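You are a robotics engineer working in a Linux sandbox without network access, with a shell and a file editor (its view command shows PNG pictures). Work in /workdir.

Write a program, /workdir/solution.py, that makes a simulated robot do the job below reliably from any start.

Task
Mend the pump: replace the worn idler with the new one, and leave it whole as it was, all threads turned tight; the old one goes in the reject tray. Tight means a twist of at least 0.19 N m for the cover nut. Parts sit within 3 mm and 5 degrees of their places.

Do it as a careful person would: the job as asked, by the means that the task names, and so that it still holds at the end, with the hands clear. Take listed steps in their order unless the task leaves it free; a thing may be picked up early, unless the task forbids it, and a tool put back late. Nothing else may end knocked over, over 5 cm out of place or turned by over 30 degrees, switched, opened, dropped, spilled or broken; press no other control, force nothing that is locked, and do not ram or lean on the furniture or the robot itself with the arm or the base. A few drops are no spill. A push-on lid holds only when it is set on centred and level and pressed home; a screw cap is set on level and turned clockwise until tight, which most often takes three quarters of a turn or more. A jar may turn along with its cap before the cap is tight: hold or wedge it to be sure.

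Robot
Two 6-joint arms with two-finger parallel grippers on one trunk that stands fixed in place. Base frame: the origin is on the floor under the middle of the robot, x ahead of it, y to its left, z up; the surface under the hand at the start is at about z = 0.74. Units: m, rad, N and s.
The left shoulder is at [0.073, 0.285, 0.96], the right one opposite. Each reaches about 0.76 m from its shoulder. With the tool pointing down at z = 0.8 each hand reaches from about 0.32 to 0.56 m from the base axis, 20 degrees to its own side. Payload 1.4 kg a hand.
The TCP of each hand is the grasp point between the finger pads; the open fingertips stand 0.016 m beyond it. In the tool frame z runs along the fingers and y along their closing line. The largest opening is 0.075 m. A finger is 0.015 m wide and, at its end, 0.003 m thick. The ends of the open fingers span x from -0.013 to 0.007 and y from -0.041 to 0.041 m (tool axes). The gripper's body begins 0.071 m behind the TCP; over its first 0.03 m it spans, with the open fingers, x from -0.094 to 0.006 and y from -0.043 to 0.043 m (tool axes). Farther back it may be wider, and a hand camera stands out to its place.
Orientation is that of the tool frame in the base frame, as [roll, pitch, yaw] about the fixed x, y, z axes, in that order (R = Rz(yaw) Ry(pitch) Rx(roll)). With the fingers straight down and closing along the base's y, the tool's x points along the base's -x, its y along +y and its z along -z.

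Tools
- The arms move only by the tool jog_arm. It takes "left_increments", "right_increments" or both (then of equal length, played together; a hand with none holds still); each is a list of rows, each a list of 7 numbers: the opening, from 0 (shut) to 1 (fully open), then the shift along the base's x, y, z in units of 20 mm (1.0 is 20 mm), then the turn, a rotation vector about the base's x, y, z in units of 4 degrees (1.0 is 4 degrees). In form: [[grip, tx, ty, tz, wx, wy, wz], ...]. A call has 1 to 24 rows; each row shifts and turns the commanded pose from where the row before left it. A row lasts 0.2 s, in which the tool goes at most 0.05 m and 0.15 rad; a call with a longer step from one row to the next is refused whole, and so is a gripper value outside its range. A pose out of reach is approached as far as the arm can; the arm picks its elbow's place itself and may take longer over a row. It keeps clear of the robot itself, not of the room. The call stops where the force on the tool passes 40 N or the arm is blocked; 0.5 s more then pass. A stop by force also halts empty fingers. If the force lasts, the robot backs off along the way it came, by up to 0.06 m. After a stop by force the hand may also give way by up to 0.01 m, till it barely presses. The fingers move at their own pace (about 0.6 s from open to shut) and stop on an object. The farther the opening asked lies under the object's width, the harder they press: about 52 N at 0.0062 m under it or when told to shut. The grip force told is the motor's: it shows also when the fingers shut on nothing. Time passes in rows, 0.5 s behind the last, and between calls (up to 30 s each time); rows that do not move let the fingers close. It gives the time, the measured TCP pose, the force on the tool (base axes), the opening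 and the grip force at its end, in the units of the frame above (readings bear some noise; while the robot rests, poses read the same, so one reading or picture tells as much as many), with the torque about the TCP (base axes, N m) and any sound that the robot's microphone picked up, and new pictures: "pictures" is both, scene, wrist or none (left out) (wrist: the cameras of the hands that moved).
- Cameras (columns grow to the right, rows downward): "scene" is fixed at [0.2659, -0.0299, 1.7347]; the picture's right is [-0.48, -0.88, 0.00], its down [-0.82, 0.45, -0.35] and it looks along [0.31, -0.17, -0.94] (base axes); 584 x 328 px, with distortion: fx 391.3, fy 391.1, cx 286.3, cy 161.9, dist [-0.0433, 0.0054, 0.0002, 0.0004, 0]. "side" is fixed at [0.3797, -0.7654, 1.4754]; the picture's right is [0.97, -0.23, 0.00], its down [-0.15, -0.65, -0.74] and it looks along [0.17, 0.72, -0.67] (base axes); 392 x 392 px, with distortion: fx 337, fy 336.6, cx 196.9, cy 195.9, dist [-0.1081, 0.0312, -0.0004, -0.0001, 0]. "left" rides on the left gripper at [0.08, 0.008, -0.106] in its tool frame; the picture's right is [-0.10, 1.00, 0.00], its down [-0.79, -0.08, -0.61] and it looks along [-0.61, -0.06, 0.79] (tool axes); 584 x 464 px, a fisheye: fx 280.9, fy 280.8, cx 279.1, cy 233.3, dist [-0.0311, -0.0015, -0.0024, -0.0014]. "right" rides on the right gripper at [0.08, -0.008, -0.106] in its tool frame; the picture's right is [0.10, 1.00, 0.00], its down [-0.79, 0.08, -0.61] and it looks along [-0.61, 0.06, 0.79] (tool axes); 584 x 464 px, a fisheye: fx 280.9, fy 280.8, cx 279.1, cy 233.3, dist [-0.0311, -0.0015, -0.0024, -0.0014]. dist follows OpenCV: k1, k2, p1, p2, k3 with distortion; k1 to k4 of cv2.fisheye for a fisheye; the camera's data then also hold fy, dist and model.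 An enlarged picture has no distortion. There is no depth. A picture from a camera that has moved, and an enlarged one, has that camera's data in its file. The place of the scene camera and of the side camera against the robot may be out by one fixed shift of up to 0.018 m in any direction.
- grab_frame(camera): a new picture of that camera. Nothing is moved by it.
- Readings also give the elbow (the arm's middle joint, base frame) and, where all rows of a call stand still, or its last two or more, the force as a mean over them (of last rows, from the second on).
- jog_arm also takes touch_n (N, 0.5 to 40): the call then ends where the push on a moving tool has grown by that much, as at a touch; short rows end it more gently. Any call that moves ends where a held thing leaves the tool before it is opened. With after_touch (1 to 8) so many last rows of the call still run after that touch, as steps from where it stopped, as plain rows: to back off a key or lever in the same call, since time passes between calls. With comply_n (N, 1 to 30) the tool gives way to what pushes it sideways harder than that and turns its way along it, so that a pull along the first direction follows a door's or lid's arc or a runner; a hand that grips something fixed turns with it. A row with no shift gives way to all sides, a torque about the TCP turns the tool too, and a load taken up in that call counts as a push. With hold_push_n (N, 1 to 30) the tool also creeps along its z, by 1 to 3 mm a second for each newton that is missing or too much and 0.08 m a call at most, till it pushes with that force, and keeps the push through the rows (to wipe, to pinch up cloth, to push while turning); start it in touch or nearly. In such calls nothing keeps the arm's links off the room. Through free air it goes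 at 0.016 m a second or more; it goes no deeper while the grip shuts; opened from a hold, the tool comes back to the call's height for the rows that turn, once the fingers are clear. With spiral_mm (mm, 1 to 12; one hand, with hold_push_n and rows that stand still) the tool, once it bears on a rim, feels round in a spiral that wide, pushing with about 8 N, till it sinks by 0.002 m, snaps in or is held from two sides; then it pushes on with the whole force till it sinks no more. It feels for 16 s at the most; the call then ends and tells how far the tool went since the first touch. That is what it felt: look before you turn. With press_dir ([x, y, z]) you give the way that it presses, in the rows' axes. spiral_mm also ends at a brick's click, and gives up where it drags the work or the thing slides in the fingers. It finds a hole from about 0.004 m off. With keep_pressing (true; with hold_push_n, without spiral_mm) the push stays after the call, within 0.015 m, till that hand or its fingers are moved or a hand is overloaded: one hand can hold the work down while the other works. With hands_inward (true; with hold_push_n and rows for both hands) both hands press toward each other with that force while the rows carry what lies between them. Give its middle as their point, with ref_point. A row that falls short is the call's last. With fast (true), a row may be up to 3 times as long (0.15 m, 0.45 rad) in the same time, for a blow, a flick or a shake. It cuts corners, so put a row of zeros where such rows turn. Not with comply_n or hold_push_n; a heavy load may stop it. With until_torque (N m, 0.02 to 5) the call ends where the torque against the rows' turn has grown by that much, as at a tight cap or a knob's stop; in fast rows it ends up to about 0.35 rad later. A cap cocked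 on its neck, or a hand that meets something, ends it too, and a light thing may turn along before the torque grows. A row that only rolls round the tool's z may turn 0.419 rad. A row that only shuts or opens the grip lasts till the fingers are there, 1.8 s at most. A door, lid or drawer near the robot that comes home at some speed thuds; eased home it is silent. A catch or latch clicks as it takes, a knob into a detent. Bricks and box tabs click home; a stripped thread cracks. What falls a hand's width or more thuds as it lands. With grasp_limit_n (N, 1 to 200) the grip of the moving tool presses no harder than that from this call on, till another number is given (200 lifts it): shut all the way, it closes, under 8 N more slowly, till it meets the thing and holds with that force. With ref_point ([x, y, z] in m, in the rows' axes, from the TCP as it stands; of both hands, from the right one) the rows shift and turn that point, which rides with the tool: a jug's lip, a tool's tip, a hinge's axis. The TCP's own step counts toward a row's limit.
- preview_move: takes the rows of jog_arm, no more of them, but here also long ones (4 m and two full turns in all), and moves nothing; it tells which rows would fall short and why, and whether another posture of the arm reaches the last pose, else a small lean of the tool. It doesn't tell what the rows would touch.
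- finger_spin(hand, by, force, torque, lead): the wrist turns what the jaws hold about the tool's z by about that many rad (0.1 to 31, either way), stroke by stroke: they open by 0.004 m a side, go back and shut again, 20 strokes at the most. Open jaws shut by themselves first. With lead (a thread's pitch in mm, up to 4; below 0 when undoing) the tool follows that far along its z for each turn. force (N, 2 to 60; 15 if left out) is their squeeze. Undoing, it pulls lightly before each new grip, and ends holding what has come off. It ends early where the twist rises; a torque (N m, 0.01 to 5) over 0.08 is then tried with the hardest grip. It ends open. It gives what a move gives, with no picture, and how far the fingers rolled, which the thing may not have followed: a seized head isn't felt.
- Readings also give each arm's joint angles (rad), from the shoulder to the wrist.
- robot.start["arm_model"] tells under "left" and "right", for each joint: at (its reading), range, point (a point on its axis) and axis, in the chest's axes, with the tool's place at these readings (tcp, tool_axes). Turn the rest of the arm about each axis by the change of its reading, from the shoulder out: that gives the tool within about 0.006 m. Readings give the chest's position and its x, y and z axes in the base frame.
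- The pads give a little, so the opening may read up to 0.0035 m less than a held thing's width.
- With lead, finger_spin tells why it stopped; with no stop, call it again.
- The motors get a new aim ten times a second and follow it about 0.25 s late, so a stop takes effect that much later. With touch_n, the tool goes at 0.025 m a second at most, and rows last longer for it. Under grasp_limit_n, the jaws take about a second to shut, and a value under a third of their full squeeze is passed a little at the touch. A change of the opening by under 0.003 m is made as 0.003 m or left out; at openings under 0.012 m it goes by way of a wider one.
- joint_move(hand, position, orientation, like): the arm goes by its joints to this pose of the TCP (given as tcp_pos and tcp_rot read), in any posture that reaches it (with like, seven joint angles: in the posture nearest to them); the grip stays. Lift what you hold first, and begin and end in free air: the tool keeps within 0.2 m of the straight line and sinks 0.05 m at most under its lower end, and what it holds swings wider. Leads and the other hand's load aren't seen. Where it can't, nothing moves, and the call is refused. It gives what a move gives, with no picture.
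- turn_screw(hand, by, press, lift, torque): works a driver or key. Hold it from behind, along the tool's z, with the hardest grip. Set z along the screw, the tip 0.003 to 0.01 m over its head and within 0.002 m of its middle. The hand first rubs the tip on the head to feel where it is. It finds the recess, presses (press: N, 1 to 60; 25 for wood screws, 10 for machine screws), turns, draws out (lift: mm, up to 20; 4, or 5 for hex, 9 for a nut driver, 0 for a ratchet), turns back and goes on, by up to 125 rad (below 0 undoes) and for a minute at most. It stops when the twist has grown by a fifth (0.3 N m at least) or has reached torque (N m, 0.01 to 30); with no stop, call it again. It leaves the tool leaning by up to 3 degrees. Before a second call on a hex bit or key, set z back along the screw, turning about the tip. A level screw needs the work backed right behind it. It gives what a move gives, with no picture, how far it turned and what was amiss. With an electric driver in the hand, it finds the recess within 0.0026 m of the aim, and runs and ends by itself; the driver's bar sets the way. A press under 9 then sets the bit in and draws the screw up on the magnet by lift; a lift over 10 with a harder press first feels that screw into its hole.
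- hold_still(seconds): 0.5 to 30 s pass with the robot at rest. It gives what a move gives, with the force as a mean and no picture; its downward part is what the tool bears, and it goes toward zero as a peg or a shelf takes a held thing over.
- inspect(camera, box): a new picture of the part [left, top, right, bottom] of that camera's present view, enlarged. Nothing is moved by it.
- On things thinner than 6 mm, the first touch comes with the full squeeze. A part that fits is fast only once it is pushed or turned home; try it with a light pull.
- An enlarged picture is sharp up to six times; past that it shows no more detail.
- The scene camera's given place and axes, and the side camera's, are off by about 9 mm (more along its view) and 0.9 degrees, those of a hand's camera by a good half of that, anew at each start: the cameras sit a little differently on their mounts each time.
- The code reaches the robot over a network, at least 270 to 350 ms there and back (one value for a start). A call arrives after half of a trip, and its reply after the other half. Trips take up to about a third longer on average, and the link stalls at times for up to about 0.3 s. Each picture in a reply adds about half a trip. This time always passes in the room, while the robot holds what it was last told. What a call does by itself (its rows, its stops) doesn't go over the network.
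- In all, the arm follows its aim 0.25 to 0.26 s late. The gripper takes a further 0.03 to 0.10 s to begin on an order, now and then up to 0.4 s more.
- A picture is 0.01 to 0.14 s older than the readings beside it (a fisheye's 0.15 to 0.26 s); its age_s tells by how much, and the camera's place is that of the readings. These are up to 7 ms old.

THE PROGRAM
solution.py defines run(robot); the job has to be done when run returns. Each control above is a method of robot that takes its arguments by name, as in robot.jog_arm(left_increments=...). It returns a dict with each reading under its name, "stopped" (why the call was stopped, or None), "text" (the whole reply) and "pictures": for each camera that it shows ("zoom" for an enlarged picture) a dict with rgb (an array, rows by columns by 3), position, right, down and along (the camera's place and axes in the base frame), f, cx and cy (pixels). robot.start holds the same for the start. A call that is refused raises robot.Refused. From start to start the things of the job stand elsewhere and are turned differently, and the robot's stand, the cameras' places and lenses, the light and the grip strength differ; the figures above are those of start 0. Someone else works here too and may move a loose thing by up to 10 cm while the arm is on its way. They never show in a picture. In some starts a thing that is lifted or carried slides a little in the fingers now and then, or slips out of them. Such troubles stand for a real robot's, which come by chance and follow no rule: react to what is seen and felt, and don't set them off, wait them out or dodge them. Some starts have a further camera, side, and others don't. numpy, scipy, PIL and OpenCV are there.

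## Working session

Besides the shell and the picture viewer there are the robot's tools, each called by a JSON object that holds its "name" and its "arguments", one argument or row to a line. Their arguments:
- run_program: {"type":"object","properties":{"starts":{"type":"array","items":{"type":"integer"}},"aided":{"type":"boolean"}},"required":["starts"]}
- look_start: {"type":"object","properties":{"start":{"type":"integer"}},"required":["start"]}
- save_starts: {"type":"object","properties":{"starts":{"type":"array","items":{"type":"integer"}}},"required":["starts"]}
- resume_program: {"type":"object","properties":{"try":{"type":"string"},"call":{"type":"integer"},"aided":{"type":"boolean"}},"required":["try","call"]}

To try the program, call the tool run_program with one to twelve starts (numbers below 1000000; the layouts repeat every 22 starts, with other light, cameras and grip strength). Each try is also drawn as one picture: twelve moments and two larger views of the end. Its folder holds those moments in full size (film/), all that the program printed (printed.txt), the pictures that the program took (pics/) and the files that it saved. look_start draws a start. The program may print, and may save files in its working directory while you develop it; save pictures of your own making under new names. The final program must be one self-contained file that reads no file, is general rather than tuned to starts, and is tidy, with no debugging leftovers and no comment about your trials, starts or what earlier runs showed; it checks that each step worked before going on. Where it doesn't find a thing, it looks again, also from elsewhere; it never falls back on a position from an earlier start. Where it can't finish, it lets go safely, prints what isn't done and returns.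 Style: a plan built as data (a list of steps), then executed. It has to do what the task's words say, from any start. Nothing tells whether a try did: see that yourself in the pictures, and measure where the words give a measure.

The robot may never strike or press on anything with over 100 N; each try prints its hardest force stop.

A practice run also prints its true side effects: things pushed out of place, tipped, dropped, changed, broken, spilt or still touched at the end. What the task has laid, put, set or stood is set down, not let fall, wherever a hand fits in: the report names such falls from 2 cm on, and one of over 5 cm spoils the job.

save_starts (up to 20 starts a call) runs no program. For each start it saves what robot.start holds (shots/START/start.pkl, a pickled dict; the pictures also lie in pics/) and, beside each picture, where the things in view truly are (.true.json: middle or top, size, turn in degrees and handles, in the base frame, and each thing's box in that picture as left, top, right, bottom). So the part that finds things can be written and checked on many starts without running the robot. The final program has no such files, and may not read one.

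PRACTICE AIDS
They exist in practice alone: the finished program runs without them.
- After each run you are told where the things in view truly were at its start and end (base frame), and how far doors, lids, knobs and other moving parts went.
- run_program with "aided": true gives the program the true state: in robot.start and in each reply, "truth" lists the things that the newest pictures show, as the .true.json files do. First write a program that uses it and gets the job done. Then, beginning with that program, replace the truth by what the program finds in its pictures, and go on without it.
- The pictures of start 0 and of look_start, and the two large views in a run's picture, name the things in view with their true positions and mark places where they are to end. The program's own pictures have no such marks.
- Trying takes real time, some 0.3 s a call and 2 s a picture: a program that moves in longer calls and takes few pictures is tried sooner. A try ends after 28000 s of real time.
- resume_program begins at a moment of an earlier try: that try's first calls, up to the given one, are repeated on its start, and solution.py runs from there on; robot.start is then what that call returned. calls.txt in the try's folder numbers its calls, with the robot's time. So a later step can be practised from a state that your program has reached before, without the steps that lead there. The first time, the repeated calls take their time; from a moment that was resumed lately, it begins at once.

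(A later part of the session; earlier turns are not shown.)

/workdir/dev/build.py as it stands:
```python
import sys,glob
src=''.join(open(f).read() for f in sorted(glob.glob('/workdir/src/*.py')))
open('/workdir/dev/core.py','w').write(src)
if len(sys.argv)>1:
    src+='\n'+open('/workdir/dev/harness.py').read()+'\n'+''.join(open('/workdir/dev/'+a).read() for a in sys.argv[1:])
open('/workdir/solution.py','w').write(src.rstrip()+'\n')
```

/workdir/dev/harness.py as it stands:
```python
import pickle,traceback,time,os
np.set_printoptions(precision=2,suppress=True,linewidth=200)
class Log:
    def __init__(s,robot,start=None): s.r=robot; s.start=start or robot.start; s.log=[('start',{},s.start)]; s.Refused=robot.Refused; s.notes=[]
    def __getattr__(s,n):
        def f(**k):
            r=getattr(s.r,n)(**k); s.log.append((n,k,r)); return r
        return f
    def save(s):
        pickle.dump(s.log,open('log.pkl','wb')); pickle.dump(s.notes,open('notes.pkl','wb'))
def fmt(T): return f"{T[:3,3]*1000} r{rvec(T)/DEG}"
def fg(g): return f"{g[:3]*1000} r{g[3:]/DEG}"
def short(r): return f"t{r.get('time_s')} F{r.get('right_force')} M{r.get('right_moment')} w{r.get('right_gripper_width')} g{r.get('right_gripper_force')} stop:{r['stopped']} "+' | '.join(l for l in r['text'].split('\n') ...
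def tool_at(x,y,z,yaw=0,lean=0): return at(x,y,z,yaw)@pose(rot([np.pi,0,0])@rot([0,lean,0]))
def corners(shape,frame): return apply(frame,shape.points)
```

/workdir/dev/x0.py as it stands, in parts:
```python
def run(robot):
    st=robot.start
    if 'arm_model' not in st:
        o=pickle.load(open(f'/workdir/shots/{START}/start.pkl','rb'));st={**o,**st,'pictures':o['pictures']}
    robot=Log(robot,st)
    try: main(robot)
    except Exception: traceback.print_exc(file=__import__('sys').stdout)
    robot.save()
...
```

{"name": "resume_program", "arguments": {
  "try": "runs/006_start0",
  "call": 49,
  "aided": true
}}

```text
start 0: the program ran to its end; ended at 60 s after 0 calls; force stops 0; side effects: none; picture: runs/008_start0/film.png
truly, at the start (base frame, m): idler middle [0.614, -0.168, 0.76], turned -140.0 degrees; pump cover middle [0.47, -0.2, 0.792], turned -90.0 degrees; pump pulley middle [0.47, -0.182, 0.83], turned -90.0 degrees; cover nut middle [0.47, -0.142, 0.806], turned -90.0 degrees; cover nut middle [0.47, -0.258, 0.806], turned -90.0 degrees; worn idler middle [0.471, -0.219, 0.784], turned 75.0 degrees; pump scrap top [0.495, 0.07, 0.744], turned -87.0 degrees; reject tray middle [0.495, 0.07, 0.754], turned -87.0 degrees; safety goggles middle [0.625, -0.46, 0.777], turned -102.0 degrees
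truly, at the end (base frame, m): driving gear middle [0.47, -0.182, 0.801], turned -90.0 degrees; idler middle [0.614, -0.168, 0.76], turned -140.0 degrees; pump cover middle [0.47, -0.2, 0.792], turned -90.0 degrees; pump pulley middle [0.359, -0.094, 0.748], turned -90.0 degrees; cover nut middle [0.47, -0.142, 0.806], turned -90.0 degrees; cover nut middle [0.47, -0.258, 0.806], turned -90.0 degrees; worn idler middle [0.471, -0.219, 0.784], turned 75.0 degrees; pump scrap top [0.495, 0.07, 0.744], turned -87.0 degrees; reject tray middle [0.495, 0.07, 0.754], turned -87.0 degrees; safety goggles middle [0.625, -0.46, 0.777], turned -102.0 degrees; rubber mallet middle [0.655, 0.13, 0.769], turned -86.0 degrees; leaflet middle [0.851, -0.255, 0.873], turned -86.0 degrees
Traceback (most recent call last):
  File "solution.py", line 538, in run
    try: main(robot)
         ~~~~^^^^^^^
  File "solution.py", line 575, in main
    s=X(robot,[.47,-.2],{'base':(BASE,at()),'driver':(DRIVER,at(-18,0,24)),'cover':(COVER,at(0,0,42)),'n1':(NUT,at(58,0,56)),'n2':(NUT,at(-58,0,56))});arm=s.arm
  File "solution.py", line 544, in __init__
    s.robot=robot;s.arm=arm=Arm(robot);arm.first_guess=pose(rot([0,0,-np.pi/2]),[c[0],c[1],.74]);s.on=on;s.held=None
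                            ~~~^^^^^^^
  File "solution.py", line 387, in __init__
    self.lens = View(robot.start["pictures"]["right"])
                     ~~~~~~~~~~~~~~~~~~~~~~~^^^^^^^^^
KeyError: 'right'
```

```bash
cd /workdir; python3 - <<'E'
s=open('dev/x0.py').read()
s=s.replace("if 'arm_model' not in st:","if 'right' not in st['pictures'] or st['time_s']>0:").replace("'pictures':o['pictures']}","'pictures':o['pictures'],'arm_model':o['arm_model']}")
open('dev/x0.py','w').write(s)
E
python3 dev/build.py x0.py e3.py
```

```text
(no output)
```

{"name": "resume_program", "arguments": {
  "try": "runs/006_start0",
  "call": 49,
  "aided": true
}}

```text
start 0: the program ran to its end; ended at 686 s after 288 calls; force stops 0; side effects: none; picture: runs/009_start0/film.png
truly, at the start (base frame, m): idler middle [0.614, -0.168, 0.76], turned -140.0 degrees; pump cover middle [0.47, -0.2, 0.792], turned -90.0 degrees; pump pulley middle [0.47, -0.182, 0.83], turned -90.0 degrees; cover nut middle [0.47, -0.142, 0.806], turned -90.0 degrees; cover nut middle [0.47, -0.258, 0.806], turned -90.0 degrees; worn idler middle [0.471, -0.219, 0.784], turned 75.0 degrees; pump scrap top [0.495, 0.07, 0.744], turned -87.0 degrees; reject tray middle [0.495, 0.07, 0.754], turned -87.0 degrees; safety goggles middle [0.625, -0.46, 0.777], turned -102.0 degrees
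truly, at the end (base frame, m): driving gear middle [0.47, -0.182, 0.801], turned -90.0 degrees; idler middle [0.614, -0.168, 0.76], turned -140.0 degrees; pump cover middle [0.465, -0.33, 0.75], turned 179.0 degrees; pump pulley middle [0.359, -0.094, 0.748], turned -90.0 degrees; cover nut middle [0.367, -0.2, 0.75], turned 28.0 degrees; cover nut middle [0.578, -0.183, 0.75], turned -4.0 degrees; worn idler middle [0.471, -0.219, 0.784], turned 75.0 degrees; pump scrap top [0.495, 0.07, 0.744], turned -87.0 degrees; safety goggles middle [0.625, -0.46, 0.777], turned -102.0 degrees; reject tray middle [0.495, 0.07, 0.754], turned -87.0 degrees; rubber mallet middle [0.655, 0.13, 0.769], turned -86.0 degrees; leaflet middle [0.851, -0.255, 0.873], turned -86.0 degrees
2 in hand [21.55 -0.68 25.31] turned 120 205 sup 0.49 pred [ 0.99 -0.4   3.08] r[ 0.47  2.04 -0.15]
16 t577.1 F[-4.3, -2.7, 0.2] M[0.05, -0.05, -0.01] w0.025 g30.8 stop:None  
    t582.0 F[1.2, 1.0, -1.2] M[-0.02, -0.02, -0.05] w0.025 g29.9 stop:None  
    nut [-58.12   0.4   61.48] r[-0.68  0.43  0.  ] 0.38 in hand [ 2.43  6.16 25.57] turned 129 210 sup 0.89 pred [-1.58  0.83 -3.25] r[-0.43 -1.99  0.17]
lift t584.6 F[3.2, 1.1, -1.6] M[0.01, 0.0, -0.01] w0.025 g30.7 stop:None 
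down t594.1 F[1.1, 1.3, 2.8] M[0.0, -0.01, 0.01] w0.025 g29.8 stop:stopped in row 12 (right hand): the fo [-0.73  2.23 -3.95] r[ 0.63  0.24 -0.43]
   err [ 4.38 -1.55 -3.01] r[-0.45 -0.84 -1.9 ] 238 sup 0.94 pred [-1.98 -0.25  0.63] r[0.09 0.1  0.4 ]
   err [0.74 0.01 0.71] r[-0.15 -0.07 -0.29] 240 sup 0.94 pred [-0.26 -0.12  0.25] r[0.03 0.04 0.07]
   err [0.14 0.5  0.67] r[-0.03 -0.12  0.34] 242 sup 0.95 pred [-0.2   0.03 -0.09] r[0.01 0.03 0.03]
   err [-0.26 -0.21  0.78] r[-0.12  0.05  0.15] 245 sup 0.93 pred [0.83 0.22 0.03] r[ 0.08 -0.06 -0.14]
   err [ 1.19 -0.14 -0.75] r[ 0.12  0.03 -0.17] 247 sup 0.89 pred [-0.98  0.1   0.03] r[-0.01  0.03  0.07]
   err [-0.47 -0.55  1.01] r[-0.   -0.15 -0.15] 249 sup 0.88 pred [ 0.18 -0.14 -0.13] r[-0.04  0.   -0.  ]
   err [-0.26 -0.06 -0.8 ] r[ 0.05 -0.16 -0.  ] 251 sup 0.88 pred [ 0.05 -0.1   0.  ] r[0.01 0.01 0.02]
t641.9 F[-3.3, -1.7, 2.8] M[0.2, 0.16, -0.03] w0.0573 g51.9 stop:None 
lift t644.1 F[-0.1, -0.6, -4.7] M[-0.01, -0.03, -0.03] w0.0573 g51.9 stop:None  [ 0.16 -0.73 64.17] r[179.68   0.06  -0.27]
lift t645.8 F[0.6, -0.5, -4.1] M[0.02, -0.03, -0.03] w0.0573 g52.2 stop:None  [ 0.47 -0.36 74.15] r[-179.81   -0.23    0.5 ]
lift t647.4 F[0.3, -0.2, -4.3] M[0.0, 0.01, -0.05] w0.0573 g51.4 stop:None  [ 0.96 -0.17 83.91] r[-179.93   -0.23    0.49]
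lift t649.0 F[2.1, 0.8, -4.1] M[0.03, -0.04, -0.04] w0.0573 g52.1 stop:None  [ 0.85  0.14 93.96] r[-179.81   -0.23    0.5 ]
lift t650.7 F[0.5, -0.1, -4.2] M[0.02, -0.03, 0.01] w0.0573 g51.9 stop:None  [  1.32  -0.02 103.68] r[179.85   0.06  -0.29]
lift t652.3 F[0.4, 1.1, -4.1] M[0.03, 0.0, -0.03] w0.0573 g51.9 stop:None  [  1.51  -0.42 113.84] r[179.85   0.06  -0.29]
lift t653.9 F[0.1, 0.8, -5.6] M[0.04, -0.02, -0.05] w0.0573 g51.9 stop:None  [  1.29   0.4  125.1 ] r[179.91   0.06  -0.3 ]
261 sup 0.72 pred [ -0.6  -11.12   1.01] r[5.23 0.1  0.06]
down t661.8 F[2.3, 0.2, 1.8] M[-0.03, -0.36, 0.04] w0.0573 g52.0 stop:stopped in row 4 (right hand): the  [ 0.6  -3.41  7.58] r[-0.51 -0.21 -0.92]
```

```bash
cd /workdir; cut -c1-170 runs/009_start0/printed.txt | head -62
```

```text
calib True [  2.28   0.04 -12.05] r[-0.36  0.03  0.25]
[-0.   -0.22  0.1   1.37  0.01  2.05] [-4.04  3.22  0.64 20.97]
   err [ 4.28  0.97 -0.48] r[-0.32 -0.68  1.59] 9 sup 0.91 pred [-3.    1.    0.33] r[0.33 0.43 0.32]
   err [-0.86  0.02 -0.56] r[ 0.05 -0.08  0.44] 11 sup 0.89 pred [ 0.14 -0.04 -0.15] r[ 0.01  0.02 -0.07]
   err [0.3  0.43 0.18] r[-0.13 -0.02 -0.12] 13 sup 0.90 pred [-0.58 -0.08 -0.14] r[-0.06 -0.02  0.06]
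   err [-0.15 -1.34 -0.96] r[-0.1   0.05  0.21] 15 sup 0.91 pred [0.55 0.06 0.03] r[ 0.06  0.   -0.06]
   err [-0.05  1.24  0.61] r[-0.14  0.06 -0.26] 17 sup 0.92 pred [ 0.02  0.1  -0.1 ] r[-0.05  0.01  0.01]
   err [ 0.51 -0.43 -0.47] r[-0.    0.06  0.06] 19 sup 0.90 pred [-0.33  0.05  0.31] r[ 0.06 -0.06  0.03]
   err [-0.04  0.61 -0.13] r[ 0.21 -0.24  0.08] 21 sup 0.91 pred [-0.2  -0.27 -0.22] r[-0.05  0.04 -0.01]
0 t95.2 F[0.4, 0.8, 1.3] M[0.05, 0.04, -0.03] w0.0246 g30.3 stop:None  
    t100.0 F[1.5, 2.6, 2.5] M[0.01, 0.19, -0.01] w0.0246 g31.0 stop:None  
    nut [58.48  0.34 56.74] r[ 0.49 -0.36 -0.  ] 0.98 in hand [ 3.58 -0.14 22.  ] turned 129 24 sup 0.93 pred [ 1.05  2.   -0.14] r[-0.16  0.11 -0.28]
1 t108.7 F[0.5, 0.8, 0.3] M[0.16, 0.0, 0.02] w0.025 g30.0 stop:None  
    t113.5 F[0.3, -0.4, 0.8] M[0.13, -0.27, -0.04] w0.025 g30.6 stop:None  
    nut [58.44  0.36 57.14] r[ 0.52 -0.38  0.  ] 1.0 in hand [ 1.35 -0.47 22.28] turned 128 29 sup 0.93 pred [ 1.51  0.32 -0.49] r[ 0.02 -0.13 -0.1 ]
2 t122.4 F[1.0, 0.0, 3.6] M[0.0, 0.03, 0.04] w0.025 g31.0 stop:None  
    t127.3 F[-2.5, -1.0, 1.9] M[0.02, -0.09, -0.04] w0.025 g31.3 stop:None  
    nut [57.99  0.08 57.22] r[ 0.3  -0.18 -0.  ] 0.92 in hand [ 3.67 -0.03 26.6 ] turned 129 34 sup 0.95 pred [1.17 0.39 0.82] r[ 0.15 -0.13 -0.11]
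3 t135.8 F[0.2, 0.1, 0.7] M[-0.03, 0.01, 0.06] w0.025 g30.4 stop:None  
    t140.6 F[1.2, -0.9, 3.2] M[0.01, -0.03, -0.05] w0.025 g30.7 stop:None  
    nut [58.4   0.41 58.05] r[ 0.68 -0.25 -0.  ] 0.98 in hand [ 1.4  -0.34 23.32] turned 128 39 sup 0.93 pred [ 0.76 -0.27 -0.44] r[-0.08 -0.05 -0.11]
4 t149.3 F[-2.8, -0.8, 0.3] M[-0.06, 0.02, 0.05] w0.025 g30.6 stop:None  
    t154.2 F[-4.3, -2.0, 0.9] M[0.04, -0.2, -0.04] w0.025 g30.3 stop:None  
    nut [58.46  0.34 58.54] r[ 0.43 -0.4  -0.  ] 0.99 in hand [ 0.97 -0.16 23.97] turned 128 44 sup 0.93 pred [0.5  0.13 0.02] r[ 0.01 -0.03 -0.03]
5 t163.0 F[-3.6, -1.2, 0.7] M[-0.15, -0.03, 0.02] w0.025 g30.9 stop:None  
    t167.9 F[-4.4, -3.2, -0.3] M[0.1, -0.25, -0.02] w0.025 g31.1 stop:None  
    nut [58.42  0.32 58.89] r[ 0.41 -0.46 -0.  ] 0.96 in hand [-0.24 -0.37 23.51] turned 128 49 sup 0.93 pred [0.16 0.39 0.34] r[ 0.06  0.   -0.08]
6 t176.8 F[2.2, 0.1, 1.6] M[-0.07, 0.01, 0.04] w0.025 g30.3 stop:None  
    t181.6 F[2.8, -1.1, 2.4] M[-0.07, 0.06, -0.02] w0.0246 g31.0 stop:None  
    nut [57.91  0.08 58.88] r[ 0.41 -0.11  0.  ] 0.9 in hand [ 1.86 -0.29 24.86] turned 128 54 sup 0.93 pred [-0.   -0.12 -0.41] r[-0.07 -0.01  0.1 ]
7 t190.3 F[-0.1, -0.5, -0.5] M[-0.01, 0.05, 0.05] w0.025 g30.8 stop:None  
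    t195.1 F[-2.7, -2.2, -0.4] M[0.12, -0.26, -0.05] w0.025 g30.4 stop:None  
    nut [58.48  0.23 59.78] r[ 0.21 -0.59 -0.  ] 0.99 in hand [-1.66 -0.22 22.43] turned 128 59 sup 0.93 pred [-0.26  0.05  0.43] r[0.08 0.01 0.01]
8 t203.8 F[-1.4, -1.5, -0.1] M[-0.04, -0.03, 0.0] w0.025 g31.0 stop:None  
    t208.7 F[-3.8, -3.7, -0.4] M[0.13, -0.23, -0.04] w0.025 g30.8 stop:None  
    nut [58.12  0.06 59.89] r[ 0.08 -0.47 -0.  ] 0.96 in hand [ 0.75 -0.21 25.1 ] turned 128 64 sup 0.93 pred [ 0.35  0.2  -0.2 ] r[-0.05 -0.02 -0.08]
9 t217.4 F[0.1, 0.0, 0.9] M[0.03, 0.04, 0.07] w0.025 g31.0 stop:None  
    t222.2 F[-3.9, -2.4, -0.2] M[0.04, -0.2, -0.06] w0.025 g30.8 stop:None  
    nut [58.45  0.25 60.65] r[ 0.22 -0.49 -0.  ] 0.96 in hand [-0.39 -0.17 24.61] turned 128 69 sup 0.93 pred [-0.29 -0.21  0.19] r[-0.01 -0.02 -0.03]
10 t231.1 F[-2.1, -0.5, 0.5] M[-0.03, -0.05, 0.02] w0.025 g30.6 stop:None  
    t236.0 F[2.9, -2.3, 1.9] M[0.08, -0.13, -0.03] w0.025 g30.6 stop:None  
    nut [58.31  0.13 60.92] r[ 0.2  -0.54 -0.  ] 0.95 in hand [ 0.88 -0.1  23.64] turned 129 74 sup 0.93 pred [ 0.22 -0.25 -0.29] r[-0.04  0.05  0.06]
11 t244.7 F[-0.2, -0.8, -0.5] M[-0.01, 0.01, 0.06] w0.025 g30.8 stop:None  
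    t249.6 F[-1.3, -2.6, -0.1] M[0.13, -0.25, -0.05] w0.025 g31.3 stop:None  
    nut [58.41  0.17 61.44] r[ 0.16 -0.63 -0.  ] 0.95 in hand [-1.16 -0.13 23.65] turned 128 79 sup 0.93 pred [-0.08  0.06 -0.06] r[0.   0.01 0.02]
12 t258.0 F[-1.4, -0.5, -0.8] M[0.04, -0.01, -0.02] w0.025 g31.2 stop:None  
    t262.9 F[-4.3, -3.6, 0.1] M[0.14, -0.27, -0.04] w0.025 g30.7 stop:None  
    nut [58.23  0.19 61.82] r[ 0.34 -0.38 -0.  ] 0.9 in hand [ 1.06 -0.24 25.04] turned 128 84 sup 0.93 pred [0.03 0.07 0.11] r[ 0.06 -0.05 -0.05]
13 t271.6 F[2.4, 0.2, 2.6] M[-0.05, 0.09, 0.09] w0.025 g31.6 stop:None  
    t276.4 F[0.4, -2.1, 4.4] M[0.11, -0.12, -0.04] w0.025 g31.1 stop:None  
    nut [58.59  0.22 62.5 ] r[ 0.14 -0.77 -0.  ] 0.9 in hand [-0.16 -0.16 23.72] turned 128 89 sup 0.93 pred [ 0.15 -0.21  0.06] r[-0.05  0.04  0.04]
14 t285.1 F[1.6, -1.1, 1.8] M[0.0, 0.03, 0.01] w0.025 g31.1 stop:None  
    t289.9 F[-2.9, -0.2, -0.6] M[-0.05, -0.04, -0.03] w0.025 g30.8 stop:None  
    nut [59.53  0.53 65.75] r[-0.52  5.91 -0.  ] 0.24 in hand [ 4.98  4.22 19.55] turned 129 94 sup 0.91 pred [-1.97  0.27 -0.  ] r[0.09 0.13 0.22]
15 t299.1 F[-0.2, 0.3, -0.1] M[0.03, -0.02, 0.05] w0.0 g33.5 stop:None  
    t303.9 F[1.7, 0.8, -0.9] M[0.02, 0.01, -0.06] w0.0 g33.6 stop:None  
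    nut [57.89  0.01 63.98] r[ 0.58 -1.93  0.01] 0.3 in hand [ 4.13 -3.79 21.95] turned 129 99 sup 0.90 pred [-0.29 -0.3  -0.62] r[-0.06  0.01  0.02]
16 t313.4 F[-1.1, 0.1, -0.5] M[0.03, -0.04, 0.0] w0.0 g29.3 stop:None  
    t318.2 F[2.2, 0.8, -0.5] M[0.03, -0.02, -0.02] w0.0 g28.9 stop:None  
    nut [57.81  0.48 65.54] r[0.43 2.13 0.01] 0.19 in hand [ 4.75 -1.69 22.99] turned 129 104 sup 0.90 pred [0.92 0.21 0.17] r[-0.04 -0.03 -0.11]
lift t320.9 F[0.1, 0.0, -1.1] M[-0.02, 0.0, -0.02] w0.0 g29.1 stop:None 
down t330.2 F[-1.6, -0.4, 1.1] M[0.0, -0.01, 0.03] w0.0 g28.7 stop:stopped in row 12 (right hand): the fo [-1.4   2.07 -6.24] r[ 0.43  0.33 -1.31]
```

```bash
cd /workdir && ls && ls dev src runs && wc -l src/*.py dev/*.py
```

```text
dev
pics
runs
shots
solution.py
src
start0
dev:
__pycache__
ba.py
build.py
core.py
e1.py
e2.py
e3.py
fit0.py
harness.py
lay.py
lib0.py
m1.png
m2.png
mosaic.py
show.py
t1.py
t2.py
t3.py
t4.py
t5.py
x0.py

runs:
003_start2
004_start0
005_start0
006_start0
007_start3
007_start7
007_start9
008_start0
009_start0

src:
a_geometry.py
b_shapes.py
c_vision.py
d_arm.py
   61 src/a_geometry.py
  117 src/b_shapes.py
  144 src/c_vision.py
  193 src/d_arm.py
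   31 dev/ba.py
    6 dev/build.py
  515 dev/core.py
   62 dev/e1.py
   28 dev/e2.py
   31 dev/e3.py
  107 dev/fit0.py
   15 dev/harness.py
   10 dev/lay.py
   20 dev/lib0.py
   11 dev/mosaic.py
    5 dev/show.py
   26 dev/t1.py
   24 dev/t2.py
   18 dev/t3.py
   29 dev/t4.py
   13 dev/t5.py
   40 dev/x0.py
 1506 total
```

```bash
cd /workdir && cat src/a_geometry.py src/b_shapes.py src/c_vision.py
```

```text
import cv2
import numpy as np
from scipy.spatial.transform import Rotation

MM = 1e-3
DEG = np.pi / 180
inv = np.linalg.inv
norm = np.linalg.norm


class Trouble(Exception):
    """A step did not work out."""


# ---------------------------------------------------------------- geometry

def rot(vector):
    return Rotation.from_rotvec(vector).as_matrix()


def rvec(matrix):
    return Rotation.from_matrix(matrix[:3, :3]).as_rotvec()


def pose(rotation=np.eye(3), place=(0, 0, 0)):
    out = np.eye(4)
    out[:3, :3], out[:3, 3] = rotation, place
    return out


def at(x=0.0, y=0.0, z=0.0, yaw=0.0):
    """An upright pose, given in millimetres and radians."""
    return pose(rot([0, 0, yaw]), np.array([x, y, z]) * MM)


def apply(frame, points):
    return points @ frame[:3, :3].T + frame[:3, 3]


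def gap(here, there):
    """The shift and the turn that lead from one pose to another, in their common axes."""
    return np.r_[there[:3, 3] - here[:3, 3], rvec(there[:3, :3] @ here[:3, :3].T)]


def moved(frame, step):
    return pose(rot(step[3:]) @ frame[:3, :3], frame[:3, 3] + step[:3])


def yaw_of(frame):
    return np.arctan2(frame[1, 0] - frame[0, 1] * np.sign(frame[2, 2]),
                      frame[0, 0] + frame[1, 1] * np.sign(frame[2, 2]))


def tilt_of(frame):
    return np.arccos(np.clip(frame[2, 2], -1, 1))


def wrap(angle, period=2 * np.pi):
    return (angle + period / 2) % period - period / 2


# ---------------------------------------------------------------- shapes (millimetres)

def line(corners, z=None, step=2.0, closed=False):
    """Points and directions along a polyline, at the height z if its corners are plane."""
    corners = np.array(corners, float)
    if z is not None:
        corners = np.c_[corners, np.full(len(corners), z)]
    out = []
    for a, b in zip(corners if closed else corners[:-1], np.roll(corners, -1, 0)):
        n = max(1, round(norm(b - a) / step))
        share = (np.arange(n)[:, None] + 1) / (n + 1)
        out.append(np.c_[a + share * (b - a), np.tile((b - a) / norm(b - a), (n, 1))])
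    return np.vstack(out)


def ring(x, radius, z, step=1.5):
    n = round(2 * np.pi * radius / step)
    c, s = np.cos(np.arange(n) * 2 * np.pi / n), np.sin(np.arange(n) * 2 * np.pi / n)
    return np.c_[x + radius * c, radius * s, np.full(n, z), -s, c, np.zeros(n)]


def oval(half_x, half_y, radius, z, step=2.5):
    """The outline of a rectangle with round corners."""
    a, b = half_x - radius, half_y - radius
    arcs = ring(0, radius, z, step)
    arcs[:, :2] += np.where(arcs[:, :2] < 0, -1, 1) * [a, b]
    sides = [line([(-a, s * half_y), (a, s * half_y)], z, step) for s in (1, -1) if a > 1]
    sides += [line([(s * half_x, -b), (s * half_x, b)], z, step) for s in (1, -1) if b > 1]
    return np.vstack([arcs] + sides)


def hexagon(x, y, radius, z):
    angles = (30 + 60 * np.arange(6)) * DEG
    return line(np.c_[x + radius * np.cos(angles), y + radius * np.sin(angles)], z, closed=True)


def post(x, radius, low, high):
    return x, 0, radius, radius, radius, low, high


class Shape:
    """A rigid thing as its visible edges, the round posts that show an outline, and the blocks that it fills.

    A block is (x, y, half length, half width, corner radius, bottom, top)."""

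    def __init__(self, edges, blocks, posts=()):
        edges = np.vstack(edges)
        self.points, self.directions = edges[:, :3] * MM, edges[:, 3:]
        self.blocks = np.array(list(blocks) + list(posts), float) * MM
        self.posts = np.array(posts, float).reshape(-1, 7) * MM
        b = self.blocks
        self.low = np.r_[(b[:, :2] - b[:, 2:4]).min(0), b[:, 5].min()]
        self.high = np.r_[(b[:, :2] + b[:, 2:4]).max(0), b[:, 6].max()]

    def outline(self, eye):
        """Edge points and their directions as seen from a point in the shape's frame."""
        points, directions = [self.points], [self.directions]
        for x, y, radius, _, _, low, high in self.posts:
            heights = np.arange(low + MM, high - 0.5 * MM, 1.5 * MM)
            away = eye[:2] - [x, y]
            if norm(away) > max(2 * radius, 0.25 * abs(eye[2] - high)):
                for side in (1, -1):
                    a = np.arctan2(away[1], away[0]) + side * np.arccos(radius / norm(away))
                    points.append(np.c_[np.tile([x + radius * np.cos(a), y + radius * np.sin(a)],
                                                (len(heights), 1)), heights])
                    directions.append(np.tile([0.0, 0.0, 1.0], (len(heights), 1)))
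        return np.vstack(points), np.vstack(directions)

    def holds(self, points, margin):
        """Which points lie inside the shape, grown by a margin."""
        inside = np.zeros(len(points), bool)
        near = np.flatnonzero(((points > self.low - margin) & (points < self.high + margin)).all(1))
        p = points[near]
        for x, y, half_x, half_y, radius, low, high in self.blocks:
            dx = np.maximum(abs(p[:, 0] - x) - half_x + radius, 0)
            dy = np.maximum(abs(p[:, 1] - y) - half_y + radius, 0)
            inside[near] |= (np.hypot(dx, dy) < radius + margin) & (p[:, 2] > low - margin) & (p[:, 2] < high + margin)
        return inside


class Fingers(Shape):
    """The two fingers at a given opening, in the tool frame."""

    OUTLINE = np.array([(5, 17.5, -35), (4.85, 7.63, -10.9), (5, 2.8, 16), (5, 0.07, 16), (-7.44, 0, 16),
                        (-33.6, 0.82, -15)])

    def __init__(self, opening):
        self.half = opening / 2
        edges = [line((self.OUTLINE + [0, self.half / MM, 0]) * [1, side, 1], step=1.2) for side in (1, -1)]
        super().__init__(edges, [(-44, 0, 50, 90, 1, -100, 16)])

    def holds(self, points, margin):
        margin = 0.8 if margin < 0 else margin / MM
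        x, y, z = points.T / MM
        y = abs(y) - self.half / MM
        finger = ((z < 16 + margin) & (z > -71) & (x < 5 + margin) & (x > -7.5 - margin + 0.85 * (z - 16))
                  & (y > -margin) & (y < np.interp(z, [-71, -35, -10.9, 16], [34, 17.5, 7.6, 2.8]) + margin))
        return finger | ((z < -60) & (z > -100) & (x < 8) & (x > -95) & (y < 50))


STUD_X, AXLE_X = 58, 18
FLOOR_Z, DECK_Z, COVER_TOP_Z, PULLEY_Z = 24, 42, 56, 82

BASE = Shape(
    [oval(85.1, 50.1, 10.5, 9.7), oval(83.1, 48.1, 8.5, 12),
     line([(-62.1, -46.65), (-15.9, -46.65), (-15.9, -35.35), (-62.1, -35.35)], 12, closed=True)]
    + [hexagon(a * 72, b * 38, 5.55, 16.6) for a in (1, -1) for b in (1, -1)],
    [(0, 0, 85, 50, 10, 0, 9.7), (0, 0, 72, 29, 29, 0, DECK_Z), (0, 0, 6.5, 51, 1, 20, 35), (0, 0, 10, 37, 1, 16, 38)])
COVER = Shape(
    [oval(72.2, 29.1, 29.1, 13)] + [ring(x, 11.35, 21) for x in (AXLE_X, -AXLE_X)],
    [(0, 0, 72, 29, 29, 0, 13)] + [post(x, 11.3, 13, 21) for x in (AXLE_X, -AXLE_X)])
NUT = Shape([ring(0, 12.35, 21, 1), ring(0, 4.9, 21, 1)], [post(0, 12.4, 10, 21), post(0, 7.5, 0, 10)])
PULLEY = Shape([ring(0, 25.5, 15.8), ring(0, 11.2, 15.8)], [post(0, 25.5, 0, 15.8)])
IDLER = Shape([ring(0, 6, 40, 1)], [post(0, 15, 0, 17)], [post(0, 7, 18, 39)])
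DRIVER = Shape([ring(0, 4, 75, 1)], [post(0, 15, 0, 17)], [post(0, 7, 18, 58)])


# ---------------------------------------------------------------- seeing

class View:
    """A picture with its lens. `camera` is the camera's pose as the robot gives it."""

    def __init__(self, picture):
        self.rgb = np.asarray(picture["rgb"])
        self.focal = np.array([picture["f"], picture.get("fy", picture["f"])])
        self.centre = np.array([picture["cx"], picture["cy"]])
        self.lens, self.dist = picture.get("model"), picture.get("dist")
        axes = np.c_[picture["right"], picture["down"], picture["along"]]
        self.camera = pose(Rotation.from_matrix(axes).as_matrix(), picture["position"])
        self.size = np.array(self.rgb.shape[1::-1])
        self.blurred = {}

    def pixels(self, points):
        """Where points, given in the camera's frame, show."""
        if self.lens == "fisheye":
            r = np.maximum(norm(points[..., :2], axis=-1, keepdims=True), 1e-9)
            t = np.minimum(np.arctan2(r, points[..., 2:]), 1.5)
            flat = points[..., :2] / r * t * (1 + sum(k * t ** (2 * i + 2) for i, k in enumerate(self.dist)))
        else:
            flat = points[..., :2] / np.maximum(points[..., 2:], 1e-3)
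            if self.lens:
                r2 = np.minimum((flat ** 2).sum(-1, keepdims=True), 2)
                flat = flat * (1 + self.dist[0] * r2 + self.dist[1] * r2 ** 2)
        return flat * self.focal + self.centre

    def smooth(self, sigma):
        if sigma not in self.blurred:
            self.blurred[sigma] = cv2.GaussianBlur(16 * np.sqrt(self.rgb.astype(np.float32) + 10), (0, 0), sigma)
        return self.blurred[sigma]

    def project(self, frame, points, directions):
        """Pixels and unit normals of edge points."""
        pixels = self.pixels(apply(frame, points))
        along = self.pixels(apply(frame, points + 0.1 * MM * directions)) - pixels
        along /= np.maximum(norm(along, axis=1, keepdims=True), 1e-9)
        return pixels, np.c_[along[:, 1], -along[:, 0]]

    def nearest_edges(self, pixels, normals, reach, sigma):
        """For each pixel, the distance along its normal to the likeliest edge, and that edge's contrast."""
        steps = np.arange(-2.5 * reach - 2, 2.5 * reach + 2.01, 0.5)
        grid = (pixels[:, None] + normals[:, None] * steps[:, None]).astype(np.float32)
        profile = cv2.remap(self.smooth(sigma), grid[..., 0], grid[..., 1], cv2.INTER_CUBIC,
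                            borderMode=cv2.BORDER_REPLICATE)
        slope, steps = norm(profile[:, 2:] - profile[:, :-2], axis=2), steps[2:-2]
        before, here, after = slope[:, :-2], slope[:, 1:-1], slope[:, 2:]
        merit = ((here > before) & (here >= after)) * np.sqrt(here) * np.exp(-0.5 * (steps / reach) ** 2)
        best = np.arange(len(pixels)), merit.argmax(1)
        bend = np.minimum(before[best] - 2 * here[best] + after[best], -1e-6)
        offsets = steps[best[1]] + np.clip(0.25 * (before[best] - after[best]) / bend, -0.5, 0.5)
        return offsets, np.where(merit[best] > 0, here[best], 0)


RAY_STEPS = np.r_[0.7, 1.3, 2, 3, np.arange(4.5, 130, 2)] * MM


def in_sight(view, bodies, others, spare=0):
    """The edges of `bodies` that neither they nor `others` hide, in the camera's frame.

    Both are lists of (shape, its pose in the camera's frame)."""
    points, directions = [], []
    for shape, frame in bodies:
        p, d = shape.outline(inv(frame)[:3, 3])
        points.append(apply(frame, p))
        directions.append(d @ frame[:3, :3].T)
    points, directions = np.vstack(points), np.vstack(directions)
    pixels = view.pixels(points)
    shown = ((pixels > 3 - spare) & (pixels < view.size - 4 + spare)).all(1)
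    points, directions = points[shown], directions[shown]
    rays = (points[:, None] * (1 - RAY_STEPS[:, None] / norm(points, axis=1)[:, None, None])).reshape(-1, 3)
    hidden = np.zeros(len(rays), bool)
    for shape, frame in list(bodies) + list(others):
        if not (isinstance(shape, Fingers) and shape is bodies[0][0]):
            hidden |= shape.holds(apply(inv(frame), rays), -0.25 * MM)
    clear = ~hidden.reshape(-1, len(RAY_STEPS)).any(1)
    return points[clear], directions[clear]


class Match:
    """The pose of a thing in the camera's frame, with the share and the number of its edge points that were seen."""

    def __init__(self, frame, support=0.0, count=0):
        self.frame, self.support, self.count = frame, support, count


def refine(view, bodies, others, frame, slack, prior=None, reaches=(6, 4, 3, 2, 1.5, 1.2)):
    """Pulls a group of bodies onto the edges of the picture.

    `bodies` are (shape, pose in the group's frame), `frame` is the group's pose in the camera's frame, and
    `slack` tells how far it may lie from `prior`: three shifts and three turns, in the group's own axes."""
    prior = frame if prior is None else prior
    stiffness = np.diag(0.5 / np.asarray(slack, float) ** 2)
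    for reach in reaches:
        points, directions = in_sight(view, [(shape, frame @ place) for shape, place in bodies], others)
        if len(points) < 20:
            return Match(frame)
        points, directions = apply(inv(frame), points), directions @ frame[:3, :3]
        for _ in range(2):
            pixels, normals = view.project(frame, points, directions)
            offsets, contrast = view.nearest_edges(pixels, normals, reach, 1.6 if reach > 2 else 1.0)
            jacobian = np.stack([((view.pixels(apply(frame @ moved(np.eye(4), 1e-5 * e), points)) - pixels)
                                  * normals).sum(1) / 1e-5 for e in np.eye(6)], 1)
            drift, step = gap(inv(frame) @ prior, np.eye(4)), np.zeros(6)
            for _ in range(4):
                weight = contrast / (contrast + 8) / (1 + ((offsets - jacobian @ step) / (0.4 * reach)) ** 2)
                step = np.linalg.solve(jacobian.T @ (jacobian * weight[:, None]) + stiffness,
                                       jacobian.T @ (weight * offsets) - stiffness @ drift)
            frame = frame @ moved(np.eye(4), step)
    found = (abs(offsets - jacobian @ step) < 1) & (contrast > 3)
    return Match(frame, found.mean(), found.sum())


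def sweep(view, bodies, others, frames, reach, keep=1):
    """Slides each of the poses `frames` over the picture by up to `reach` pixels; returns the best of them."""
    cell, bins = 3, 12
    r = int(reach / cell) + 1
    pad = 2 * r + 2
    image = view.smooth(2.2)
    gx, gy = (cv2.Sobel(image, -1, *d)[::cell, ::cell] / 8 for d in ((1, 0), (0, 1)))
    xx, yy, xy = (gx * gx).sum(2), (gy * gy).sum(2), (gx * gy).sum(2)
    energy = (np.sqrt(xx + yy) + 2.5) ** 2
    fields = [np.pad(((xx - yy) * np.cos(a) + 2 * xy * np.sin(a)) / energy, pad)
              for a in np.arange(bins) * 2 * np.pi / bins]
    results = []
    for frame in frames:
        points, directions = in_sight(view, [(shape, frame @ place) for shape, place in bodies], others, reach)
        if len(points) < 20:
            continue
        every = len(points) // 350 + 1
        pixels, normals = view.project(np.eye(4), points[::every], directions[::every])
        slots = np.round(np.arctan2(normals[:, 1], normals[:, 0]) / np.pi * bins).astype(int) % bins
        score = np.zeros((2 * r + 1, 2 * r + 1), np.float32)
        for (x, y), slot in zip(np.round(pixels / cell).astype(int) + pad, slots):
            score += fields[slot][y - r:y + r + 1, x - r:x + r + 1]
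        shift = (np.array(np.unravel_index(score.argmax(), score.shape))[::-1] - r) * cell
        middle = points.mean(0)
        aim = middle + np.r_[shift / view.focal, 0] * middle[2]
        swing = pose(rot(np.cross(middle / norm(middle), aim / norm(aim))))
        results.append((score.max() / len(pixels), swing @ frame))
    return [frame for _, frame in sorted(results, key=lambda result: -result[0])[:keep]]
```

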